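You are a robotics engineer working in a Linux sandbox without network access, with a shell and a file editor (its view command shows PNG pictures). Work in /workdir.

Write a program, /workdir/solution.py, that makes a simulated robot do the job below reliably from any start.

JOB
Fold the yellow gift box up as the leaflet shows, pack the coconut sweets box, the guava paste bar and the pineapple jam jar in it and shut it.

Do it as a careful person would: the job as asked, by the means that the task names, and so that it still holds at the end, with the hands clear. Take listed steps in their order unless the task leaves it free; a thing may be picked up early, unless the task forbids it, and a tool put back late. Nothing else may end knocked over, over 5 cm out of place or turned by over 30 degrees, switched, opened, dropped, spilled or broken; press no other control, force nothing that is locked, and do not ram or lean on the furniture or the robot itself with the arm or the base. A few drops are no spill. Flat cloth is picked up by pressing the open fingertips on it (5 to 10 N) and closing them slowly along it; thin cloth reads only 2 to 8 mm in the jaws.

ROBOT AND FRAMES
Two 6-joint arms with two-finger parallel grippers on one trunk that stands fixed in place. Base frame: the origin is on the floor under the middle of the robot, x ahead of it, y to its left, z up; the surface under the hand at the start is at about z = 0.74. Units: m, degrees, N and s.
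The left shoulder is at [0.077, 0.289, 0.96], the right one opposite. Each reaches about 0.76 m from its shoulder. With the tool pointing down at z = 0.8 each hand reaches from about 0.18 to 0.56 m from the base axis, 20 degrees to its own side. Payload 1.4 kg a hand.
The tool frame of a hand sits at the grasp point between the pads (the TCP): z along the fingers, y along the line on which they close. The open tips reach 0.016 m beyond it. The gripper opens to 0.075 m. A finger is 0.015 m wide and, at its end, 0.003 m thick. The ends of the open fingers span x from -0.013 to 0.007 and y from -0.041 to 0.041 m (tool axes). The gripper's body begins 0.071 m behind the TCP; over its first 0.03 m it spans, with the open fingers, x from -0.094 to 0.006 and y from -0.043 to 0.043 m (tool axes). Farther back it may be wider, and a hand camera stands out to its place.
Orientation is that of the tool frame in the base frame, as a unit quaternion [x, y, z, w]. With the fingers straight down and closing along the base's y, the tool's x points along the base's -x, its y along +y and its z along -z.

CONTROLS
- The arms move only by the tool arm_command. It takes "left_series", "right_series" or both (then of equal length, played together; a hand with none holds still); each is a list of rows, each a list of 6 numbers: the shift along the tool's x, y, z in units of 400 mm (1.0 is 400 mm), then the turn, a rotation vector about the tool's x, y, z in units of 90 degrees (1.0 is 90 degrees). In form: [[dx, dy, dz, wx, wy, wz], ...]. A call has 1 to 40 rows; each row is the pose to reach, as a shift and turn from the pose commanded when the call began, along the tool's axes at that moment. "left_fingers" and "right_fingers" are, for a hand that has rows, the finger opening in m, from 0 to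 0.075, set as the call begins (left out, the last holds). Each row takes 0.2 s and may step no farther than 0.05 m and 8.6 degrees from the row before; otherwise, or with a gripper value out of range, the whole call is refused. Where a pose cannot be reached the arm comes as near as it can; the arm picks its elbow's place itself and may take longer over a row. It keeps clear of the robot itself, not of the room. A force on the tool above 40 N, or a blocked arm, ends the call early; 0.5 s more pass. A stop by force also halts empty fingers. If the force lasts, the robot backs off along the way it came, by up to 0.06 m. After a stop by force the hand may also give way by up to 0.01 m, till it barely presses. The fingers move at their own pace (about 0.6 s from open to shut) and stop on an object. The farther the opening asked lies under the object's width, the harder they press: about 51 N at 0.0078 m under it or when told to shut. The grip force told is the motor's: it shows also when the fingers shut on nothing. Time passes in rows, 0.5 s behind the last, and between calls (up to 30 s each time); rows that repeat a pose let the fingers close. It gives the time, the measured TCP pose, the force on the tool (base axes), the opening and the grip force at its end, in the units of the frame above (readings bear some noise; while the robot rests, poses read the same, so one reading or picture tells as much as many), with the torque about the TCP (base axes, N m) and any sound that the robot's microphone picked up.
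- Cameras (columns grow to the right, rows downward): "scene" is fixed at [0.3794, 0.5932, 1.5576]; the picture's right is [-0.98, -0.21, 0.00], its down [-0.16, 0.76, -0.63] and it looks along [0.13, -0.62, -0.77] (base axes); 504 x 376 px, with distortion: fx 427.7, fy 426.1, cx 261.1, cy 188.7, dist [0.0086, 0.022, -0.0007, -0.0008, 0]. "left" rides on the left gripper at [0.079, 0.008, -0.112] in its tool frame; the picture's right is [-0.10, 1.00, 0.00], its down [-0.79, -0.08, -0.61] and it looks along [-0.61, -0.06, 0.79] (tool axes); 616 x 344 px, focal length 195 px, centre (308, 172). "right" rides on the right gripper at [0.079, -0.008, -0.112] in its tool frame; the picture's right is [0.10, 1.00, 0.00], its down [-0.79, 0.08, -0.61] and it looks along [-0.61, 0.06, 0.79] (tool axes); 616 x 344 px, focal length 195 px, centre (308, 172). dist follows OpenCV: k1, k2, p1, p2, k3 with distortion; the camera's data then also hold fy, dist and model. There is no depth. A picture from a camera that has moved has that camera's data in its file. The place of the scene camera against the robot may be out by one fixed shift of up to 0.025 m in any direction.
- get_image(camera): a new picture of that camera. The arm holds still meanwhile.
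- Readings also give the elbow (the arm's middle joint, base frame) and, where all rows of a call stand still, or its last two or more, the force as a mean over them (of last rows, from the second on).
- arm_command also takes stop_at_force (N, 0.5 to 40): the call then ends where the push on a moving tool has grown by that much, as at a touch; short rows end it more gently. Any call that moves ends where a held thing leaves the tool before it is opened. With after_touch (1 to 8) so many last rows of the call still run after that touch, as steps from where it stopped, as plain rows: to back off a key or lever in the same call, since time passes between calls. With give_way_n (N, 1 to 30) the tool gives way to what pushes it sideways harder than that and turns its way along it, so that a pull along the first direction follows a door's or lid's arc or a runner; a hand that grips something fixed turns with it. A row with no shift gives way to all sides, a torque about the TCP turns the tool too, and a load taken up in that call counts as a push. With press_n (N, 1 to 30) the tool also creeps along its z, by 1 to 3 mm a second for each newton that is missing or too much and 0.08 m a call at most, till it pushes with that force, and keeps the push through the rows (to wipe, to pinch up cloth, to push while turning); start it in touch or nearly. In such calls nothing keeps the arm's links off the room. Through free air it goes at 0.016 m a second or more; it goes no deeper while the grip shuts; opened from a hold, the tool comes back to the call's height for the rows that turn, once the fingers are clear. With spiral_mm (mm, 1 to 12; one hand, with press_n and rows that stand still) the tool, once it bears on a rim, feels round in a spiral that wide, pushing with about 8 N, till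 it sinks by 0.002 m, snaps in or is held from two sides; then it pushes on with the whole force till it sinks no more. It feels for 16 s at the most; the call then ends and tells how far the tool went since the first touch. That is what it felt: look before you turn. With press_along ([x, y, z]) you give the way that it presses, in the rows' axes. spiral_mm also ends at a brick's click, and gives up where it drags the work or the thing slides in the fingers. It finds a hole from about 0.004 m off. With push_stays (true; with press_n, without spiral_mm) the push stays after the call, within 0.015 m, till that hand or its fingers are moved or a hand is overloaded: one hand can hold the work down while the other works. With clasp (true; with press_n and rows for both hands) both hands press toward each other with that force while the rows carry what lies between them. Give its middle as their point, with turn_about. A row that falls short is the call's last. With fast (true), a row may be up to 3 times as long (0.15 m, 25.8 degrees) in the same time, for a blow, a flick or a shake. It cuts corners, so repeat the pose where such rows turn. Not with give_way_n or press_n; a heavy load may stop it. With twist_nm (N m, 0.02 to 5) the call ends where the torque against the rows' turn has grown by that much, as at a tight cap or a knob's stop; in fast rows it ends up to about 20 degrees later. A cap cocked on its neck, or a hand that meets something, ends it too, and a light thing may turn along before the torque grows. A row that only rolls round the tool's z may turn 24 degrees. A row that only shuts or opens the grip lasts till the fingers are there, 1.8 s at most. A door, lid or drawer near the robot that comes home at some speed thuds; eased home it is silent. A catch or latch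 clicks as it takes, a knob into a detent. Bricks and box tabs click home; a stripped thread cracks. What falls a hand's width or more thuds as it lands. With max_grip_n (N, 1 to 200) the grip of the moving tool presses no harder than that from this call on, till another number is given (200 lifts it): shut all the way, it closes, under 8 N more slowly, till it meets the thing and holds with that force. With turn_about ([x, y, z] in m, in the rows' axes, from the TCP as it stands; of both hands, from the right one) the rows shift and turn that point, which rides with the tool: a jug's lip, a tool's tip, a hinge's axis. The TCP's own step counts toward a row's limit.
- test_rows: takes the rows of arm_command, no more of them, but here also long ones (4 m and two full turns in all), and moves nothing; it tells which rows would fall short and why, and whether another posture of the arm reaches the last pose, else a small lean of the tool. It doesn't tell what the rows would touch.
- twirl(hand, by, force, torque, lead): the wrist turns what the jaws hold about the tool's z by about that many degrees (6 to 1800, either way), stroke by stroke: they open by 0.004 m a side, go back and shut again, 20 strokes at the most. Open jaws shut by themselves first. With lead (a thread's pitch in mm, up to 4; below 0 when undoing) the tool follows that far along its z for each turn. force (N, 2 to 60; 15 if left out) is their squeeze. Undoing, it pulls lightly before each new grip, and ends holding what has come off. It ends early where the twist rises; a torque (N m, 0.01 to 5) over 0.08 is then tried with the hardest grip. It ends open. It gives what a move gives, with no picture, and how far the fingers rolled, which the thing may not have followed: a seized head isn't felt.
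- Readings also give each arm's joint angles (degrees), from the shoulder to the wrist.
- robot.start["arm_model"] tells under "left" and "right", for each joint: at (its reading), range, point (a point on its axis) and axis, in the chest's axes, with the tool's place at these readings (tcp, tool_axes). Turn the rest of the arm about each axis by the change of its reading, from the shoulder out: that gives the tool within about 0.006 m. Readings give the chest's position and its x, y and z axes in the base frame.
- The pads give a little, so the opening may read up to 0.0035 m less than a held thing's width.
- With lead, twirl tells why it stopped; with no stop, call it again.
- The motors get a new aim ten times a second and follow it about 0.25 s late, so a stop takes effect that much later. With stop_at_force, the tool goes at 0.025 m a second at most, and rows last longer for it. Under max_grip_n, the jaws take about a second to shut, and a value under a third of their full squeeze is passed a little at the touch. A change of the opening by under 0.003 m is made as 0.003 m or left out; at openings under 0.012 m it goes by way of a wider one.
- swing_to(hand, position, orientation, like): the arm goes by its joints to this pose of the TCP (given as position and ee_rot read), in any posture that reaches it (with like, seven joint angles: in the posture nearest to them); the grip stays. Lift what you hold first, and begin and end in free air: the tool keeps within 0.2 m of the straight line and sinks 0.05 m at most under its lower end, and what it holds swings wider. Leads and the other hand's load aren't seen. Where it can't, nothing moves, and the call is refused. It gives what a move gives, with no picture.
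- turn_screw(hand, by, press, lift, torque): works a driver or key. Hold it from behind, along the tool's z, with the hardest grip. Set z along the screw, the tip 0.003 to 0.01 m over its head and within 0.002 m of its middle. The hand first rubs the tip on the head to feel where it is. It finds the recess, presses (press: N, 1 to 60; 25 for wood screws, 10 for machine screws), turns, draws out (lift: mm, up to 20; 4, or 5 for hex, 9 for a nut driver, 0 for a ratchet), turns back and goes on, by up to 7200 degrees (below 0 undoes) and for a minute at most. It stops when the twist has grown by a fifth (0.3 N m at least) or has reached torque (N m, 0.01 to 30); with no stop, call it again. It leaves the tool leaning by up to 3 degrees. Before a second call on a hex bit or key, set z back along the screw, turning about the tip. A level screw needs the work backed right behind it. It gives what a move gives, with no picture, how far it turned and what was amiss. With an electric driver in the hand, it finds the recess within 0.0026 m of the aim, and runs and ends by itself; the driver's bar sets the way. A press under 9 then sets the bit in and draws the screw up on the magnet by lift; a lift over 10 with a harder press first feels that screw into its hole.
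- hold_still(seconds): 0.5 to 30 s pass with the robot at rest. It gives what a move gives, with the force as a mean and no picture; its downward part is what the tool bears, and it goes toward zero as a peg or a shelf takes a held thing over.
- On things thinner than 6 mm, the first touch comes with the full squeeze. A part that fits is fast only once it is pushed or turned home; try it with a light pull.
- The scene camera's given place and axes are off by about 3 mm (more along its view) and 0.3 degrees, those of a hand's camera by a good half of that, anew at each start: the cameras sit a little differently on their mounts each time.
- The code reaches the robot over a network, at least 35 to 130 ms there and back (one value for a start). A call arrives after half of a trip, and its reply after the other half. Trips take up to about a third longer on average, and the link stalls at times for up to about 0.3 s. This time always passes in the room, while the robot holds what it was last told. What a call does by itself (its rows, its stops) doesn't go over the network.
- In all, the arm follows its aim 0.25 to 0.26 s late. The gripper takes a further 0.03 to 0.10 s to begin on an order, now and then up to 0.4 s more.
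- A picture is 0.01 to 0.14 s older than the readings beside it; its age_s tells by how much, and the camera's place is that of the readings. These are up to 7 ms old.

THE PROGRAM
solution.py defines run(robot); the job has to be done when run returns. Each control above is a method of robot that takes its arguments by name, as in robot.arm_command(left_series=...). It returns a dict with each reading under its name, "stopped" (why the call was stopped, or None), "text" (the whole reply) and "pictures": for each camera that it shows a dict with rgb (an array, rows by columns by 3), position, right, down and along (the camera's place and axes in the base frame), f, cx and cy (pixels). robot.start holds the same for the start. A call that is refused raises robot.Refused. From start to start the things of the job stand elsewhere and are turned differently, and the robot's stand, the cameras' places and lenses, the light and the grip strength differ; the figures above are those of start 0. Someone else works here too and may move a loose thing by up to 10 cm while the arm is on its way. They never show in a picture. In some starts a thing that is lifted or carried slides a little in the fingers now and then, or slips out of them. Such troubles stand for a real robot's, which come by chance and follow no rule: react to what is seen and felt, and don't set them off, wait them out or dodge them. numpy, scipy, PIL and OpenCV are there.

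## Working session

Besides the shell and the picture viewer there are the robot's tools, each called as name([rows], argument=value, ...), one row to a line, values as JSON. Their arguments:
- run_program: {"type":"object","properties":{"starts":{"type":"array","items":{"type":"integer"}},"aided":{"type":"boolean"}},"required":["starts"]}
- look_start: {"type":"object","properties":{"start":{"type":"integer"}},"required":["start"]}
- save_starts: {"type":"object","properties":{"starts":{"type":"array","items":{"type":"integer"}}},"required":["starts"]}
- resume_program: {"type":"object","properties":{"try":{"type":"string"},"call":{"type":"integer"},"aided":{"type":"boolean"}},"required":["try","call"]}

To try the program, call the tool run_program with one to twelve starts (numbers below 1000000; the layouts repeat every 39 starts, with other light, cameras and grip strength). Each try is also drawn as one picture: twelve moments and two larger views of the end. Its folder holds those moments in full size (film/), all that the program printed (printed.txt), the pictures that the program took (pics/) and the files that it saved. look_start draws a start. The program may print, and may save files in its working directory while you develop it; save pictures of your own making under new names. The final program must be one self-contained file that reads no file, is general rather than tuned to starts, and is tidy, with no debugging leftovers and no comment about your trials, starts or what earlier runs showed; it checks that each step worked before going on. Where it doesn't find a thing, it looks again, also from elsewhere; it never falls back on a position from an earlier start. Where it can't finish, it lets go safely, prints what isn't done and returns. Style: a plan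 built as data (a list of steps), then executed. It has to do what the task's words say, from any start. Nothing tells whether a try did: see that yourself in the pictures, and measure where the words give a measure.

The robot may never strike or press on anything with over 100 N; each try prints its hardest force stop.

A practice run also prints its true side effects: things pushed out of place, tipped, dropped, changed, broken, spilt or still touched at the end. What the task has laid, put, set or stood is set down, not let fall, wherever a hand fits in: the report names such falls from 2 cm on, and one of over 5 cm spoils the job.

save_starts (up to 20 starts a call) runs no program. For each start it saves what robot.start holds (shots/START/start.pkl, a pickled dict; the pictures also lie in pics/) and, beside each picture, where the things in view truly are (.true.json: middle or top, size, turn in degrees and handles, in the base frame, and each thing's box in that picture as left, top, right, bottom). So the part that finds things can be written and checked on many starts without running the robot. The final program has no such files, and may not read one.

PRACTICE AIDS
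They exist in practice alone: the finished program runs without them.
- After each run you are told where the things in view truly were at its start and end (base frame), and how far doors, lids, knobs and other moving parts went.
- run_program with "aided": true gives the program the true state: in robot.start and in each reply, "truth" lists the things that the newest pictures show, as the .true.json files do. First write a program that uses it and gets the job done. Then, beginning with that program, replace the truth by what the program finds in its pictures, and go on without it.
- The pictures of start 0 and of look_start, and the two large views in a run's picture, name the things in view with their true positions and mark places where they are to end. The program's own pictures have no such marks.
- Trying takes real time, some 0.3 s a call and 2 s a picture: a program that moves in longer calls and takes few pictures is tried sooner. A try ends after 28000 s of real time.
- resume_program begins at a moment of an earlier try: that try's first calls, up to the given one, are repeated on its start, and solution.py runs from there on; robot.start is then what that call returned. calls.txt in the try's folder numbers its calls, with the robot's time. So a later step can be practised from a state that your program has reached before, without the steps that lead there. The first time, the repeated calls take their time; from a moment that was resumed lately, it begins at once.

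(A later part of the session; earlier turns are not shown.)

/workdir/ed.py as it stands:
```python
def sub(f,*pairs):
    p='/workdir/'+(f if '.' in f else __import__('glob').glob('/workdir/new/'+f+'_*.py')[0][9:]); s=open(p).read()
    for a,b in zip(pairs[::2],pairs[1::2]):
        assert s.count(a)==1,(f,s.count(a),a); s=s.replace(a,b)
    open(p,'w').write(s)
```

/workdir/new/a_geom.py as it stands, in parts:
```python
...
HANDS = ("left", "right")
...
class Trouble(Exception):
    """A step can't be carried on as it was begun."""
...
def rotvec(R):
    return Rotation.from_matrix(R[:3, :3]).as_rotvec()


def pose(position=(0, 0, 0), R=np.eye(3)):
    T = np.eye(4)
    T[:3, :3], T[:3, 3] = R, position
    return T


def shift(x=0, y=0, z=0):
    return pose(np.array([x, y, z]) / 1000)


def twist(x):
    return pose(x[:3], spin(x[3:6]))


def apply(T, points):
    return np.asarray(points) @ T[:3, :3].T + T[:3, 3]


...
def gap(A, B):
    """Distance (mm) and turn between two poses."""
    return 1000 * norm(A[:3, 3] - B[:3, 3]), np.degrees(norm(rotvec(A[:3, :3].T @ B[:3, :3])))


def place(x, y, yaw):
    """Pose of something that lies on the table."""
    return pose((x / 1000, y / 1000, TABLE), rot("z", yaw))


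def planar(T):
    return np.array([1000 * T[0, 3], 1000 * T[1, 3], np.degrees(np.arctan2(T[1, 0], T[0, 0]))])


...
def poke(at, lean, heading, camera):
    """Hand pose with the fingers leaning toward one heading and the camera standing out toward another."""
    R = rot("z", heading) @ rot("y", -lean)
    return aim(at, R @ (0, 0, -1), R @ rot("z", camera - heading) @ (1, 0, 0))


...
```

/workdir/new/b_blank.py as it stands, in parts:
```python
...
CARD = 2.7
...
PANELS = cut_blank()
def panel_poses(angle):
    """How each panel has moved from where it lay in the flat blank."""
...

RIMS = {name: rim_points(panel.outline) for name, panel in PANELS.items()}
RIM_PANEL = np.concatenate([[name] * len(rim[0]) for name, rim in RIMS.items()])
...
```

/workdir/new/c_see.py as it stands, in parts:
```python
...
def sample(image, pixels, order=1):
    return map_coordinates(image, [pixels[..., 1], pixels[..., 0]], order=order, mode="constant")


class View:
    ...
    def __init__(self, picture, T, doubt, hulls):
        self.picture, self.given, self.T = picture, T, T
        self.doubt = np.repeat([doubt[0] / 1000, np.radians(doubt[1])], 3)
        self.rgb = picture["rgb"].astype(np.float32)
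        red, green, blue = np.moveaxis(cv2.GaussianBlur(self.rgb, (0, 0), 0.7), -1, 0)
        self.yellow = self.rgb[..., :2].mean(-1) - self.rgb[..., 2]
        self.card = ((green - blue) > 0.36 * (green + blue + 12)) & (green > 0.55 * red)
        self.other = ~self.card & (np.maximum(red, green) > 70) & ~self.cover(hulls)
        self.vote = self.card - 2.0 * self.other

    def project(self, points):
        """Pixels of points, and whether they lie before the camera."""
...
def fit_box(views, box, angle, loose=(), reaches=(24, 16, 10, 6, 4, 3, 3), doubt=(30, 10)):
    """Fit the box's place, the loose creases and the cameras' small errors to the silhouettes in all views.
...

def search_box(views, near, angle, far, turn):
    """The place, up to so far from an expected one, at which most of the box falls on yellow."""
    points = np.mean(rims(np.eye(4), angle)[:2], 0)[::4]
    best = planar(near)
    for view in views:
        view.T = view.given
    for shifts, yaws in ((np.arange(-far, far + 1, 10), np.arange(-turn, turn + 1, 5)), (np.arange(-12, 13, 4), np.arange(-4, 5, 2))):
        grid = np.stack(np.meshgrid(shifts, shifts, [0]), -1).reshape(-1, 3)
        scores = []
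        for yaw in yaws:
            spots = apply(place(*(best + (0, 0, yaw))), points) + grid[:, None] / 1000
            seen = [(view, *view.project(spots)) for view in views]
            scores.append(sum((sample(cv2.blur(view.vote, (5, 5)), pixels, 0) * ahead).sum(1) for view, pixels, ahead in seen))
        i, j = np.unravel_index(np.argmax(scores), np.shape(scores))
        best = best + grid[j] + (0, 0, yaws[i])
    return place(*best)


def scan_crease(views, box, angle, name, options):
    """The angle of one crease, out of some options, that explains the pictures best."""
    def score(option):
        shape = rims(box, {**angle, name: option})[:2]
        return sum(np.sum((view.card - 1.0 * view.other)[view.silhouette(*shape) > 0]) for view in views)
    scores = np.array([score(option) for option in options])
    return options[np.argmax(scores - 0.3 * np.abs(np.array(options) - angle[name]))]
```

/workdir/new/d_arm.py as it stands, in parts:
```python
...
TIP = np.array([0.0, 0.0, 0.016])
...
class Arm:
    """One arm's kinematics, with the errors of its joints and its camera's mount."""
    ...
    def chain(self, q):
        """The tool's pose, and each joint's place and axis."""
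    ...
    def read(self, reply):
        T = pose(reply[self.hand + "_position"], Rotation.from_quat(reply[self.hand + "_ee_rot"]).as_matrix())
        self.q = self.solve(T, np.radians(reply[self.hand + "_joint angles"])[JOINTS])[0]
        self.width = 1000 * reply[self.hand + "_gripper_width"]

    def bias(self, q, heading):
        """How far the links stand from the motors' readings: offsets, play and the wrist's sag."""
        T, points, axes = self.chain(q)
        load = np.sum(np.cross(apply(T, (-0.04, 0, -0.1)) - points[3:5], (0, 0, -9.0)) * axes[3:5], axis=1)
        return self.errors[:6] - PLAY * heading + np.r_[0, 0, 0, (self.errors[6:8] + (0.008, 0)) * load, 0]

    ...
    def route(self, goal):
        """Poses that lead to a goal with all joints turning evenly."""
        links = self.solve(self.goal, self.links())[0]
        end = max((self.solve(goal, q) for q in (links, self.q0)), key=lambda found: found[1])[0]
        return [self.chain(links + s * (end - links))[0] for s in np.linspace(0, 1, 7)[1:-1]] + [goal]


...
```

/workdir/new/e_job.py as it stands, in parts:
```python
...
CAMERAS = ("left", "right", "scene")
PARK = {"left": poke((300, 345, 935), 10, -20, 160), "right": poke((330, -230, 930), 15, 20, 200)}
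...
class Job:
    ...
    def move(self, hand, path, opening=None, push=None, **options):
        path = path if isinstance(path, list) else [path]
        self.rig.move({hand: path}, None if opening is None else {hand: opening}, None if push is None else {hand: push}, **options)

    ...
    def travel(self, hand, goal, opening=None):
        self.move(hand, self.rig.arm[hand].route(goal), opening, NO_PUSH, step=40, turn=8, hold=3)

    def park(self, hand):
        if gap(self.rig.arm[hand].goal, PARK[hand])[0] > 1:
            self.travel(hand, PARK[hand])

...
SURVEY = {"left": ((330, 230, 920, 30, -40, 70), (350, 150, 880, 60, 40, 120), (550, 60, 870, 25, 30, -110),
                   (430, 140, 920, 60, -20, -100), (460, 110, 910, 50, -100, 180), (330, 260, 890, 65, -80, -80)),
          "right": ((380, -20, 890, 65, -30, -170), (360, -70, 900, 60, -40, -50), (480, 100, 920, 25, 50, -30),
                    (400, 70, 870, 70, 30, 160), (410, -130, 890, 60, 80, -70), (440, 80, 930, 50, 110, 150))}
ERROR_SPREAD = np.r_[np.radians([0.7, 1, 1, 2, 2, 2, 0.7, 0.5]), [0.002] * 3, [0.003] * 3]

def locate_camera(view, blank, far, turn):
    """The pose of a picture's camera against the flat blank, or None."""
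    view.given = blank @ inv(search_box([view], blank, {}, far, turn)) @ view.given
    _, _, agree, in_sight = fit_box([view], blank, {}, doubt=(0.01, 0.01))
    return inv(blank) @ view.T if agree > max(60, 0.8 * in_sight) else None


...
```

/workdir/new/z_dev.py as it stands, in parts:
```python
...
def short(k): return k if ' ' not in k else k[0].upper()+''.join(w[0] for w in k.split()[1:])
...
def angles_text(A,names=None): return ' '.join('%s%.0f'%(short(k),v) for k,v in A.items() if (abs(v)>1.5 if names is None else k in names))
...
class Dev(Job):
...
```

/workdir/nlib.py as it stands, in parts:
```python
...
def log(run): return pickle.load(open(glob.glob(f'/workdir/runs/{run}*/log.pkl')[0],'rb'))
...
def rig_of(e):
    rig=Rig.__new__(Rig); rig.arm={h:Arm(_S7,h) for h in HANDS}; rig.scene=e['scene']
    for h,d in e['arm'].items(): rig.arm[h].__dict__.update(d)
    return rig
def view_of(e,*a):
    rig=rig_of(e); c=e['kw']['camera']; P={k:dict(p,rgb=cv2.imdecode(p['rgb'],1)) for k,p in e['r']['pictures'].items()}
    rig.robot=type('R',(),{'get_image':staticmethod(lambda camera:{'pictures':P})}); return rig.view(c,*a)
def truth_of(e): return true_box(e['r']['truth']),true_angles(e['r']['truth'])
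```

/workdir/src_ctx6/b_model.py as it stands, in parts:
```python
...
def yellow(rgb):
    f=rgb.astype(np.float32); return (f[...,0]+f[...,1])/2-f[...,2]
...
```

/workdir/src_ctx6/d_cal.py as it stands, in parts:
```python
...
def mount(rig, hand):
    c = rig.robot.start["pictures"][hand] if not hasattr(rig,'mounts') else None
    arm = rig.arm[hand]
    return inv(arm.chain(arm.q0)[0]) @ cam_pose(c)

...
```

View /workdir/v/a.png

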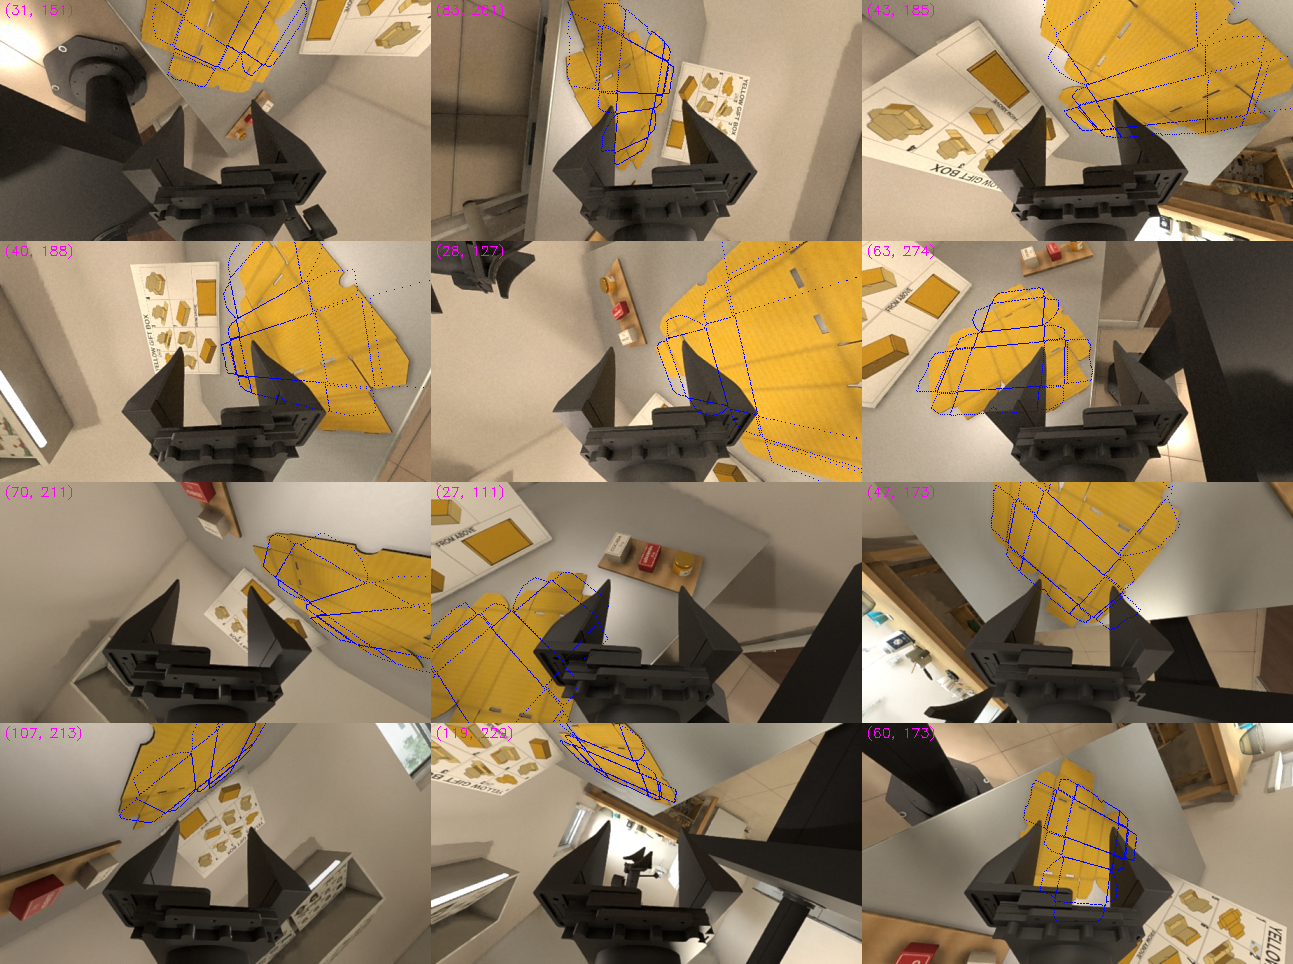

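```bash
cd /workdir && python3 - <<'E'
from ed import sub
sub('b','''RIMS = {name''','''def face_points(outline, spacing=14):
    """Points (m) spread evenly over a panel."""
    grid = np.mgrid[-280:281:spacing, -280:281:spacing].reshape(2, -1).T + 0.5
    inside = [(u, v, CARD / 2) for u, v in grid if cv2.pointPolygonTest(np.float32(outline), (u, v), False) > 0]
    return np.reshape(inside, (-1, 3)) / 1000


FACES = {name: face_points(panel.outline) for name, panel in PANELS.items()}
RIMS = {name''')
s=open('new/c_see.py').read(); old=s[s.index('def search_box'):s.index('def scan_crease')]
sub('c',old,'''def search_box(views, near, angle, far, turn):
    """The place, up to so far from an expected one, at which most of the box falls on yellow."""
    points = np.concatenate([apply(T, FACES[name]) for name, T in panel_poses(angle).items()])
    best, votes = planar(near), [cv2.blur(view.vote, (3, 3)) for view in views]
    for view in views:
        view.T = view.given
    for far, turn, every, degrees in ((far, turn, 15, 5), (12, 4, 4, 2)):
        shifts, yaws = every * np.arange(-(far // every), far // every + 1), np.arange(-turn, turn + 1, degrees)
        grid = np.stack(np.meshgrid(shifts, shifts, [0]), -1).reshape(-1, 3)
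        scores = np.zeros((len(yaws), len(grid)))
        for i, yaw in enumerate(yaws):
            spots = apply(place(*(best + (0, 0, yaw))), points) + grid[:, None] / 1000
            for view, vote in zip(views, votes):
                pixels, ahead = view.project(spots)
                scores[i] += np.sum(sample(vote, pixels, 0) * ahead, 1)
        i, j = np.unravel_index(np.argmax(scores), scores.shape)
        best = best + grid[j] + (0, 0, yaws[i])
    return place(*best)


''','self.vote = self.card - 2.0 * self.other','self.vote = self.card - 1.0 * self.other','np.sum((view.card - 1.0 * view.other)[view','np.sum(view.vote[view')
s=open('new/e_job.py').read(); old=s[s.index('def locate_camera'):]
sub('e',old,'''Sight = namedtuple("Sight", "arm q heading view")


def locate_camera(view, blank):
    """The pose of a picture's camera against the flat blank, or None."""
    expected = view.given
    for start in (expected, blank @ inv(search_box([view], blank, {}, 90, 15)) @ expected):
        view.given = start
        _, _, agree, in_sight = fit_box([view], blank, {}, reaches=(30, 24, 16, 16, 10, 6, 4, 3, 3), doubt=(0.01, 0.01))
        if agree > max(60, 0.85 * in_sight):
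            return inv(blank) @ view.T
    return None


def fit_arms(job, sights, seen):
    """Set the arms' errors and the blank's place from the cameras' poses against it. Gives the misfit."""
    def misses(x):
        job.rig.arm["left"].errors, job.rig.arm["right"].errors = x[:14] * ERROR_SPREAD, x[14:28] * ERROR_SPREAD
        job.box = place(*x[28:])
        offsets = [arm.mount @ inv(arm.camera(q, heading)) @ job.box @ camera @ inv(arm.mount)
                   for (arm, q, heading, _), camera in zip(sights, seen) if camera is not None]
        return np.r_[np.ravel([np.r_[D[:3, 3] / 0.001, rotvec(D) / 0.003] for D in offsets]), x[:28]]

    return np.std(misses(least_squares(misses, np.r_[np.zeros(28), planar(job.box)], x_scale="jac", ftol=1e-4).x))


def find_blank(job):
    for camera in CAMERAS[::-1]:
        view = job.rig.view(camera, (10, 2))
        blank, _, agree, in_sight = fit_box([view], search_box([view], job.box, {}, 180, 60), {})
        if agree > max(60, 0.85 * in_sight):
            return blank
    raise Trouble("the blank is nowhere to be seen")


def measure_arms(job):
    """Look at the flat blank from many sides, to learn the errors of the joints and the cameras' places."""
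    rig, sights = job.rig, []
    for arm in rig.arm.values():
        arm.errors = np.zeros(14)
    rig.move({hand: rig.arm[hand].route(PARK[hand]) for hand in HANDS}, step=40, turn=8, hold=3)
    job.box = find_blank(job)
    for hand, arm in rig.arm.items():
        for station in SURVEY[hand]:
            job.travel(hand, poke(station[:3], *station[3:]), 75)
            sights.append(Sight(arm, arm.q, arm.heading, rig.view(hand, (20, 4))))
        job.park(hand)
    seen = [None] * len(sights)
    for _ in range(3):
        for i, (arm, q, heading, view) in enumerate(sights):
            view.given = arm.camera(q, heading)
            seen[i] = locate_camera(view, job.box) if seen[i] is None else seen[i]
        misfit = fit_arms(job, sights, seen)
    for arm in rig.arm.values():
        arm.goal = arm.pose()
    scene = locate_camera(rig.view("scene", (15, 0.3)), job.box)
    if misfit > 2.5 or sum(camera is None for camera in seen) > 2 or scene is None:
        raise Trouble("the views of the blank disagree")
    rig.scene = job.box @ scene


''')
E
cat > v6.py <<'E'
from nlib import *
for run in sys.argv[1:]:
    t0=time.time(); L=[e for e in log(run) if e['name']=='get_image' and e['n']<33]
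    J=Dev.__new__(Dev); J.rig=rig_of(L[0]); J.box=place(450,100,0); v=view_of(L[2],(10,2)); J.box=fit_box([v],search_box([v],J.box,{},180,60),{})[0]
    print(run,planar(J.box),planar(truth_of(L[2])[0]))
    sights=[Sight(J.rig.arm[h],e['arm'][h]['q'],e['arm'][h]['heading'],view_of(e,(20,4))) for e in L[3:15] for h in [e['kw']['camera']]]; seen=[None]*12
    for _ in range(3):
        for i,(arm,q,heading,view) in enumerate(sights):
            view.given=arm.camera(q,heading); seen[i]=locate_camera(view,J.box) if seen[i] is None else seen[i]
        print('  ',[int(c is not None) for c in seen],'%.2f'%fit_arms(J,sights,seen),planar(J.box))
    for a in J.rig.arm.values(): print('  ',(a.errors/ERROR_SPREAD).round(1))
    print(time.time()-t0)
E
python3 v6.py 068_start2 068_start10 068_start32
cat > tr.py <<'E'
"""trace: python3 tr.py RUN lo hi [angle names]"""
from nlib import *
L=log(sys.argv[1]); lo,hi=map(int,sys.argv[2:4]); names=sys.argv[4].split(',') if len(sys.argv)>4 else None; last={}; B=None
for e in L:
    if not lo<=e['n']<=hi or e['name']=='get_image': continue
    Bt,A=truth_of(e); B=B if Bt is None else Bt; rig=rig_of(e); s='%d %s:%d'%(e['n'],*e['where'][-1]) if e['where'] else str(e['n'])
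    for h,a in rig.arm.items():
        q0=a.q; a.read(e['r'])
        if np.abs(a.q-q0).max()>.01 or h+'_fingers' in e['kw']:
            p=apply(inv(e['box'])@a.pose(),TIP)*1000; d=p-apply(inv(e['box'])@a.goal,TIP)*1000; s+=' %s(%d,%d,%d)e(%d,%d,%d)a%.0f w%.0f'%(h[0],*p.round(),*d.round(),gap(a.pose(),a.goal)[1],a.width)
    if B is not None: s+=' box%+d,%+d,%+d'%tuple((planar(inv(e['box'])@B)).round())
    b=[t for t in e['r']['truth'] if t['name']=='yellow gift box']
    if b and (b[0].get('tilt') or b[0]['centre'][2]>.742): s+=' z%d t%d'%(b[0]['centre'][2]*1000-741,b[0].get('tilt',0))
    ch=[k for k in A if (short(k) in names if names else abs(A[k]-last.get(k,0))>1.5)]; last.update({k:A[k] for k in ch})
    print(s,angles_text(A,ch),'click' if 'click' in e['r']['text'] else '',(e['r']['stopped'] or '')[:30])
E
python3 tr.py 068_start32 34 74
```

```text
068_start2 [470.99 123.17  39.03] [481.03 135.99  39.25]
   [1, 1, 1, 1, 1, 1, 1, 1, 1, 1, 1, 1] 1.43 [490.23 121.2   37.2 ]
   [1, 1, 1, 1, 1, 1, 1, 1, 1, 1, 1, 1] 1.43 [490.23 121.2   37.2 ]
   [1, 1, 1, 1, 1, 1, 1, 1, 1, 1, 1, 1] 1.43 [490.23 121.2   37.2 ]
   [ 2.2 -0.1  0.3 -2.  -0.   0.7 -0.2 -0.5 -0.6 -0.1 -0.9  0.6  1.5  1.2]
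   [-3.6  1.  -0.2  1.   0.   1.  -0.5 -1.5  0.8  0.9 -1.6 -0.5  0.4  0.2]
4.09531831741333
068_start10 [430.02  53.74   4.58] [411.    68.     4.09]
   [1, 1, 1, 1, 1, 1, 1, 1, 1, 1, 1, 1] 1.27 [423.61  60.38   2.76]
   [1, 1, 1, 1, 1, 1, 1, 1, 1, 1, 1, 1] 1.27 [423.61  60.38   2.76]
   [1, 1, 1, 1, 1, 1, 1, 1, 1, 1, 1, 1] 1.27 [423.61  60.38   2.76]
   [ 1.   0.9 -1.3 -1.6 -0.2 -0.7 -0.2 -1.3 -2.1  0.1  0.1 -0.4  0.9  1.3]
   [-2.7 -0.3  0.5 -0.6 -0.1  2.6 -0.  -0.   0.1 -0.7 -1.3 -1.8  0.2  0.4]
3.956041097640991
068_start32 [450.43 103.07 -37.4 ] [465.73 115.93 -37.33]
   [1, 1, 1, 1, 1, 1, 1, 1, 1, 1, 1, 1] 1.34 [464.7  112.85 -38.11]
   [1, 1, 1, 1, 1, 1, 1, 1, 1, 1, 1, 1] 1.34 [464.7  112.85 -38.11]
   [1, 1, 1, 1, 1, 1, 1, 1, 1, 1, 1, 1] 1.34 [464.7  112.85 -38.11]
   [ 1.2  0.1  0.1 -0.3  0.8  0.6 -0.4 -1.1  0.1  0.3 -2.6  0.3  0.6  0.4]
   [-0.5 -0.2  0.8  0.2  0.6  0.6  0.3  0.7  0.2 -0.3 -0.6  0.4  0.   0.1]
4.035597085952759
34 raise_front:796 l(29,-1,60)e(-1,-1,0)a0 w75 box-4,+4,+1   
38 raise_front:796 l(25,-1,14)e(-5,-1,-4)a1 w75 box-6,+3,+1   
39 raise_front:796 l(27,0,5)e(-3,0,2)a0 w75 box-6,+3,+1   
40 raise_front:796 box-6,+3,+1   
41 raise_front:796 l(-21,-41,5)e(9,7,2)a3 w75 box-38,-25,+0   
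42 raise_front:796 l(-26,-48,63)e(4,0,3)a1 w75 box-41,-26,+0   
46 raise_front:796 l(29,0,59)e(-1,0,-1)a0 w75 box-6,+3,+1   
50 raise_front:796 l(26,-2,14)e(-4,-2,-4)a1 w75 box-6,+2,+1   
51 raise_front:796 l(28,-1,5)e(-2,-1,2)a0 w75 box-6,+2,+1   
52 raise_front:796 box-6,+2,+1   
53 raise_front:796 l(-3,-29,6)e(9,7,3)a3 w75 box-24,-14,+1   
54 raise_front:796 l(-12,-35,63)e(1,1,3)a0 w75 box-27,-15,+1   
58 raise_front:803 l(-227,115,196)e(0,-1,1)a0 w75 box-6,+3,+1   
59 raise_front:804 r(-85,-47,48)e(-3,-2,1)a0 w72 box-6,+3,+1   
63 raise_front:805 r(-85,-47,9)e(-2,-2,-2)a1 w72 box-4,+2,+2   
64 raise_front:806 r(-84,-45,0)e(-1,0,5)a0 w72 box-4,+2,+1   
65 raise_front:807 r(-86,-47,-4)e(-3,-2,2)a1 w72 box-4,+2,+2   
66 raise_front:808 r(-80,-47,-3)e(2,-2,2)a2 w59 box-4,+2,+2   
67 raise_front:812 r(-79,-46,5)e(3,-1,1)a3 w59 box-4,+2,+2 front14  
68 raise_front:812 r(-74,-48,12)e(5,-3,-3)a1 w37 box-2,+1,+2 z1 t1 front9  
69 raise_front:812 r(-62,-47,5)e(4,-2,-12)a2 w0 box-7,+0,+1 z1 t1   
70 raise_front:813 r(-79,-47,27)e(-13,-2,10)a4 w59 box-6,+0,+1   
71 raise_front:814 r(-80,-45,30)e(-6,0,6)a2 w59 box-6,+1,+1   
72 raise_front:817 r(-68,-45,18)e(-3,0,-1)a1 w60 box+7,+1,+2   
73 raise_front:819 r(-67,-46,19)e(-2,-1,0)a0 w25 box+28,+3,+3   
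74 withdraw:699 r(175,-298,192)e(-2,1,2)a0 w0 box+47,+3,+7   
```

```bash
cd /workdir && cat > v7.py <<'E'
from nlib import *
def gather(run):
    L=[e for e in log(run) if e['name']=='get_image' and e['n']<33]; B=truth_of(L[2])[0]; rig=rig_of(L[0]); v=view_of(L[2],(10,2)); S=fit_box([v],search_box([v],B,{},30,5),{})[0]; out=[]
    for e in L[3:15]:
        h=e['kw']['camera']; c=locate_camera(view_of(e,(20,4)),B)
        if c is not None: out.append((h,e['arm'][h]['q'],e['arm'][h]['heading'],c))
    return B,S,out,{h:a.mount for h,a in rig.arm.items()}
try: D=pickle.load(open('cal7.pkl','rb'))
except: D={}
for r in sys.argv[1:]:
    if r not in D: D[r]=gather(r)
pickle.dump(D,open('cal7.pkl','wb')); ARM={h:Arm(_S7,h) for h in HANDS} if 0 else {h:Arm(start(7),h) for h in HANDS}
def grav(a,q):
    T,p,ax=a.chain(q); F=[(apply(T,(-.04,0,-.1)),9.),(p[3],8.),((p[2]+p[3])/2,8.),(p[2],6.)]
    return np.array([sum(np.cross(c-p[j],(0,0,-w))@ax[j] for c,w in F[:4 if j==1 else 3]) if j in(1,2) else 0 for j in range(6)])
EXTRA={'none':0,'J1':1,'base':3,'tilt':2,'gain':6,'sag23':2,'play':6,'tcp':3,'len':2,'cyc':12}
def cam(a,q,hd,e,kind,x):
    a.errors=e*ERROR_SPREAD; b=a.bias(q,hd); G=np.eye(4)
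    if kind=='J1': b[0]+=x[0]*.03
    if kind=='gain': b+=x*.01*(q-a.q0)
    if kind=='cyc': b+=.005*(x[:6]*np.sin(q)+x[6:]*np.cos(q))
    if kind=='sag23': b+=np.r_[0,x,0,0,0]*.003*grav(a,q)
    if kind=='play': b+=x*.003*hd
    if kind=='base': G=shift(*(x*4))
    if kind=='tilt': G=pose(a.points[0])@twist(np.r_[0,0,0,x*.01,0])@pose(-a.points[0])
    T,p,_=a.chain(q+b)
    if kind=='len': G=pose((p[2]-p[1])*x[0]*.01+(p[3]-p[2])*x[1]*.01)
    return G@T@a.mount@twist(a.errors[8:]+(np.r_[0,0,0,x*.01] if kind=='tcp' else 0))
def fit(run,kind,mode):
    B,S,out,M=D[run]; n=EXTRA[kind]
    for h in HANDS: ARM[h].mount=M[h]
    def f(x):
        X=place(*x[-3:]); r=[]
        for h,q,hd,c in out:
            a=ARM[h]; o=(14+n)*(h=='right'); E=a.mount@inv(cam(a,q,hd,x[o:o+14],kind,x[o+14:o+14+n]))@X@c@inv(a.mount); r.append(np.r_[E[:3,3]/.001,rotvec(E)/.003])
        return np.r_[np.ravel(r),x[:-3],(x[-3:]-planar(B))/.1 if mode=='true' else (x[-3:]-planar(S))/(12,12,.3) if mode=='scene' else np.zeros(3)]
    r=least_squares(f,np.r_[np.zeros(28+2*n),planar(B)],x_scale='jac',ftol=1e-4); return r,n
for kind in EXTRA:
    print(kind,[round(2*fit(run,kind,'true')[0].cost) for run in D],[(fit(run,kind,'scene')[0].x[-3:]-planar(D[run][0])).round(1).tolist() for run in D])
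for run in D: r,n=fit(run,'none','true'); print(r.fun[:6*len(D[run][2])].reshape(-1,6).std(0),r.x[:28].round(1))
E
time python3 v7.py 068_start2 068_start10 068_start32
```

```text
none [505, 582, 216] [[9.1, -12.7, -1.8], [12.1, -6.0, -1.2], [-0.9, -2.2, -0.7]]
J1 [503, 582, 216] [[9.3, -13.3, -1.8], [12.2, -6.3, -1.2], [-0.9, -2.4, -0.7]]
base [162, 171, 180] [[6.2, -3.7, -0.5], [11.7, 0.4, -0.0], [-2.2, 0.5, -0.2]]
tilt [481, 490, 171] [[9.2, -13.0, -1.9], [11.2, -6.6, -1.3], [-2.3, -3.4, -0.8]]
gain [351, 426, 195] [[7.7, -12.4, -1.7], [11.3, -5.9, -1.1], [-0.9, -2.8, -0.7]]
sag23 [410, 499, 210] [[8.1, -12.2, -1.7], [11.5, -5.9, -1.1], [-1.3, -2.1, -0.7]]
play [406, 459, 199] [[8.2, -12.2, -1.7], [11.4, -5.9, -1.2], [-1.2, -2.8, -0.7]]
tcp [502, 575, 215] [[9.2, -12.7, -1.8], [12.1, -6.0, -1.2], [-0.9, -2.2, -0.7]]
len [258, 316, 203] [[6.4, -8.2, -1.3], [10.4, -1.5, -0.7], [-0.7, -0.7, -0.6]]
cyc [348, 423, 192] [[7.7, -12.0, -1.6], [11.3, -6.0, -1.1], [-1.0, -3.1, -0.8]]
[3.5  3.01 2.63 1.48 1.17 2.06] [ 0.3 -1.5  3.3 -2.7 -0.   0.8 -0.4 -0.2 -0.2  1.8 -3.7  0.1  1.3  0.9 -1.3  1.4 -1.1  1.2  0.   1.  -0.4 -1.7  0.9  0.8 -0.9 -0.3  0.4  0.2]
[3.14 3.81 2.28 1.75 2.37 2.03] [ 0.3 -0.6  2.1 -2.4 -0.2 -0.6 -0.5 -0.9 -1.7  2.2 -3.1 -1.1  0.6  0.9 -0.7 -0.8  1.6 -0.8 -0.1  2.7 -0.2  0.5  0.  -0.3 -1.8 -1.7  0.2  0.4]
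[0.92 1.73 1.64 2.07 1.63 1.48] [ 0.6  0.   0.3 -0.3  0.8  0.6 -0.4 -1.2  0.1  0.4 -2.7  0.3  0.5  0.3 -0.2  0.1  0.1  0.3  0.6  0.6  0.5  0.5  0.1 -0.6 -0.2  0.5  0.2  0.2]
real	0m54.517s
user	0m58.213s
sys	0m0.582s
```

```bash
cd /workdir && python3 - <<'E'
from nlib import *
for s in (7,2,10,32):
    S=start(s); print(s,S['chest position'],np.array(S['chest axes']).ravel())
    for h in HANDS:
        a=Arm(S,h); T,p,ax=a.chain(np.radians([0,20,90,70,90,0])); print('  ',(p[[0,1,3]]*1000).round(1).tolist(),(T[:3,3]*1000).round(1))
E
```

```text
7 [0.0002, 0.0, 0.96] [1. 0. 0. 0. 1. 0. 0. 0. 1.]
   [[60.2, 300.0, 919.1], [80.2, 300.0, 960.0], [421.2, 300.0, 1180.7]] [377.3 300.  940.4]
   [[60.2, -300.0, 919.1], [80.2, -300.0, 960.0], [421.3, -300.0, 1180.6]] [ 377.2 -300.   940.4]
2 [0.0002, 0.0002, 0.9601] [1. 0. 0. 0. 1. 0. 0. 0. 1.]
   [[60.2, 300.2, 919.2], [80.2, 300.2, 960.1], [421.2, 300.2, 1180.8]] [377.2 300.2 940.5]
   [[60.2, -299.8, 919.2], [80.2, -299.7, 960.1], [421.2, -299.8, 1180.7]] [ 377.2 -299.7  940.5]
10 [0.0001, 0.0001, 0.96] [1. 0. 0. 0. 1. 0. 0. 0. 1.]
   [[60.1, 300.1, 919.1], [80.1, 300.1, 960.0], [421.2, 300.1, 1180.6]] [377.1 300.  940.4]
   [[60.1, -299.9, 919.1], [80.1, -299.9, 960.0], [421.1, -299.9, 1180.6]] [ 377.2 -299.9  940.4]
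32 [0.0, 0.0, 0.9601] [1. 0. 0. 0. 1. 0. 0. 0. 1.]
   [[60.0, 300.0, 919.2], [80.0, 300.0, 960.1], [421.0, 299.9, 1180.7]] [377.  300.  940.5]
   [[60.0, -300.0, 919.2], [80.0, -300.0, 960.1], [421.1, -300.0, 1180.7]] [ 377.  -300.   940.5]
```

```bash
cd /workdir && ls && wc -l new/*
```

```text
__pycache__
a1.py
a10.py
a2.py
a3.py
a4.py
a5.py
a6.py
a7.py
a8.py
a9.py
ang.py
b1.py
b2.py
b3.py
b4.py
b5.py
b6.py
b7.py
b8.py
b9.py
blank.py
c1.py
c2.py
c3.py
c4.py
c5.py
c6.py
c7.py
c8.py
cal7.pkl
calib.pkl
chk.py
d1.py
d2.py
d3.py
d4.py
dev.py
dry.py
e1.py
e10.py
e11.py
e12.py
e13.py
e14.py
e15.py
e16.py
e17.py
e18.py
e19.py
e2.py
e20.py
e21.py
e22.py
e23.py
e24.py
e25.py
e26.py
e27.py
e28.py
e29.py
e3.py
e30.py
e31.py
e32.py
e33.py
e34.py
e4.py
e5.py
e6.py
e7.py
e8.py
e9.py
ed.py
flat.py
geo.py
goods.pkl
kin.py
leaf.py
lib.py
mk
model.py
ndry.py
new
ngeo.py
nlib.py
nmk
pics
pics.py
plan.py
pr
runs
shots
solution.py
src
src_ctx6
start0
t
top.py
tr.py
v
v1.py
v2.py
v3.py
v4.py
v5.py
v6.py
v7.py
  116 new/a_geom.py
   90 new/b_blank.py
  151 new/c_see.py
  191 new/d_arm.py
  234 new/e_job.py
  218 new/f_fold.py
   30 new/g_pack.py
   73 new/h_shut.py
   62 new/i_plan.py
   74 new/z_dev.py
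 1239 total
```

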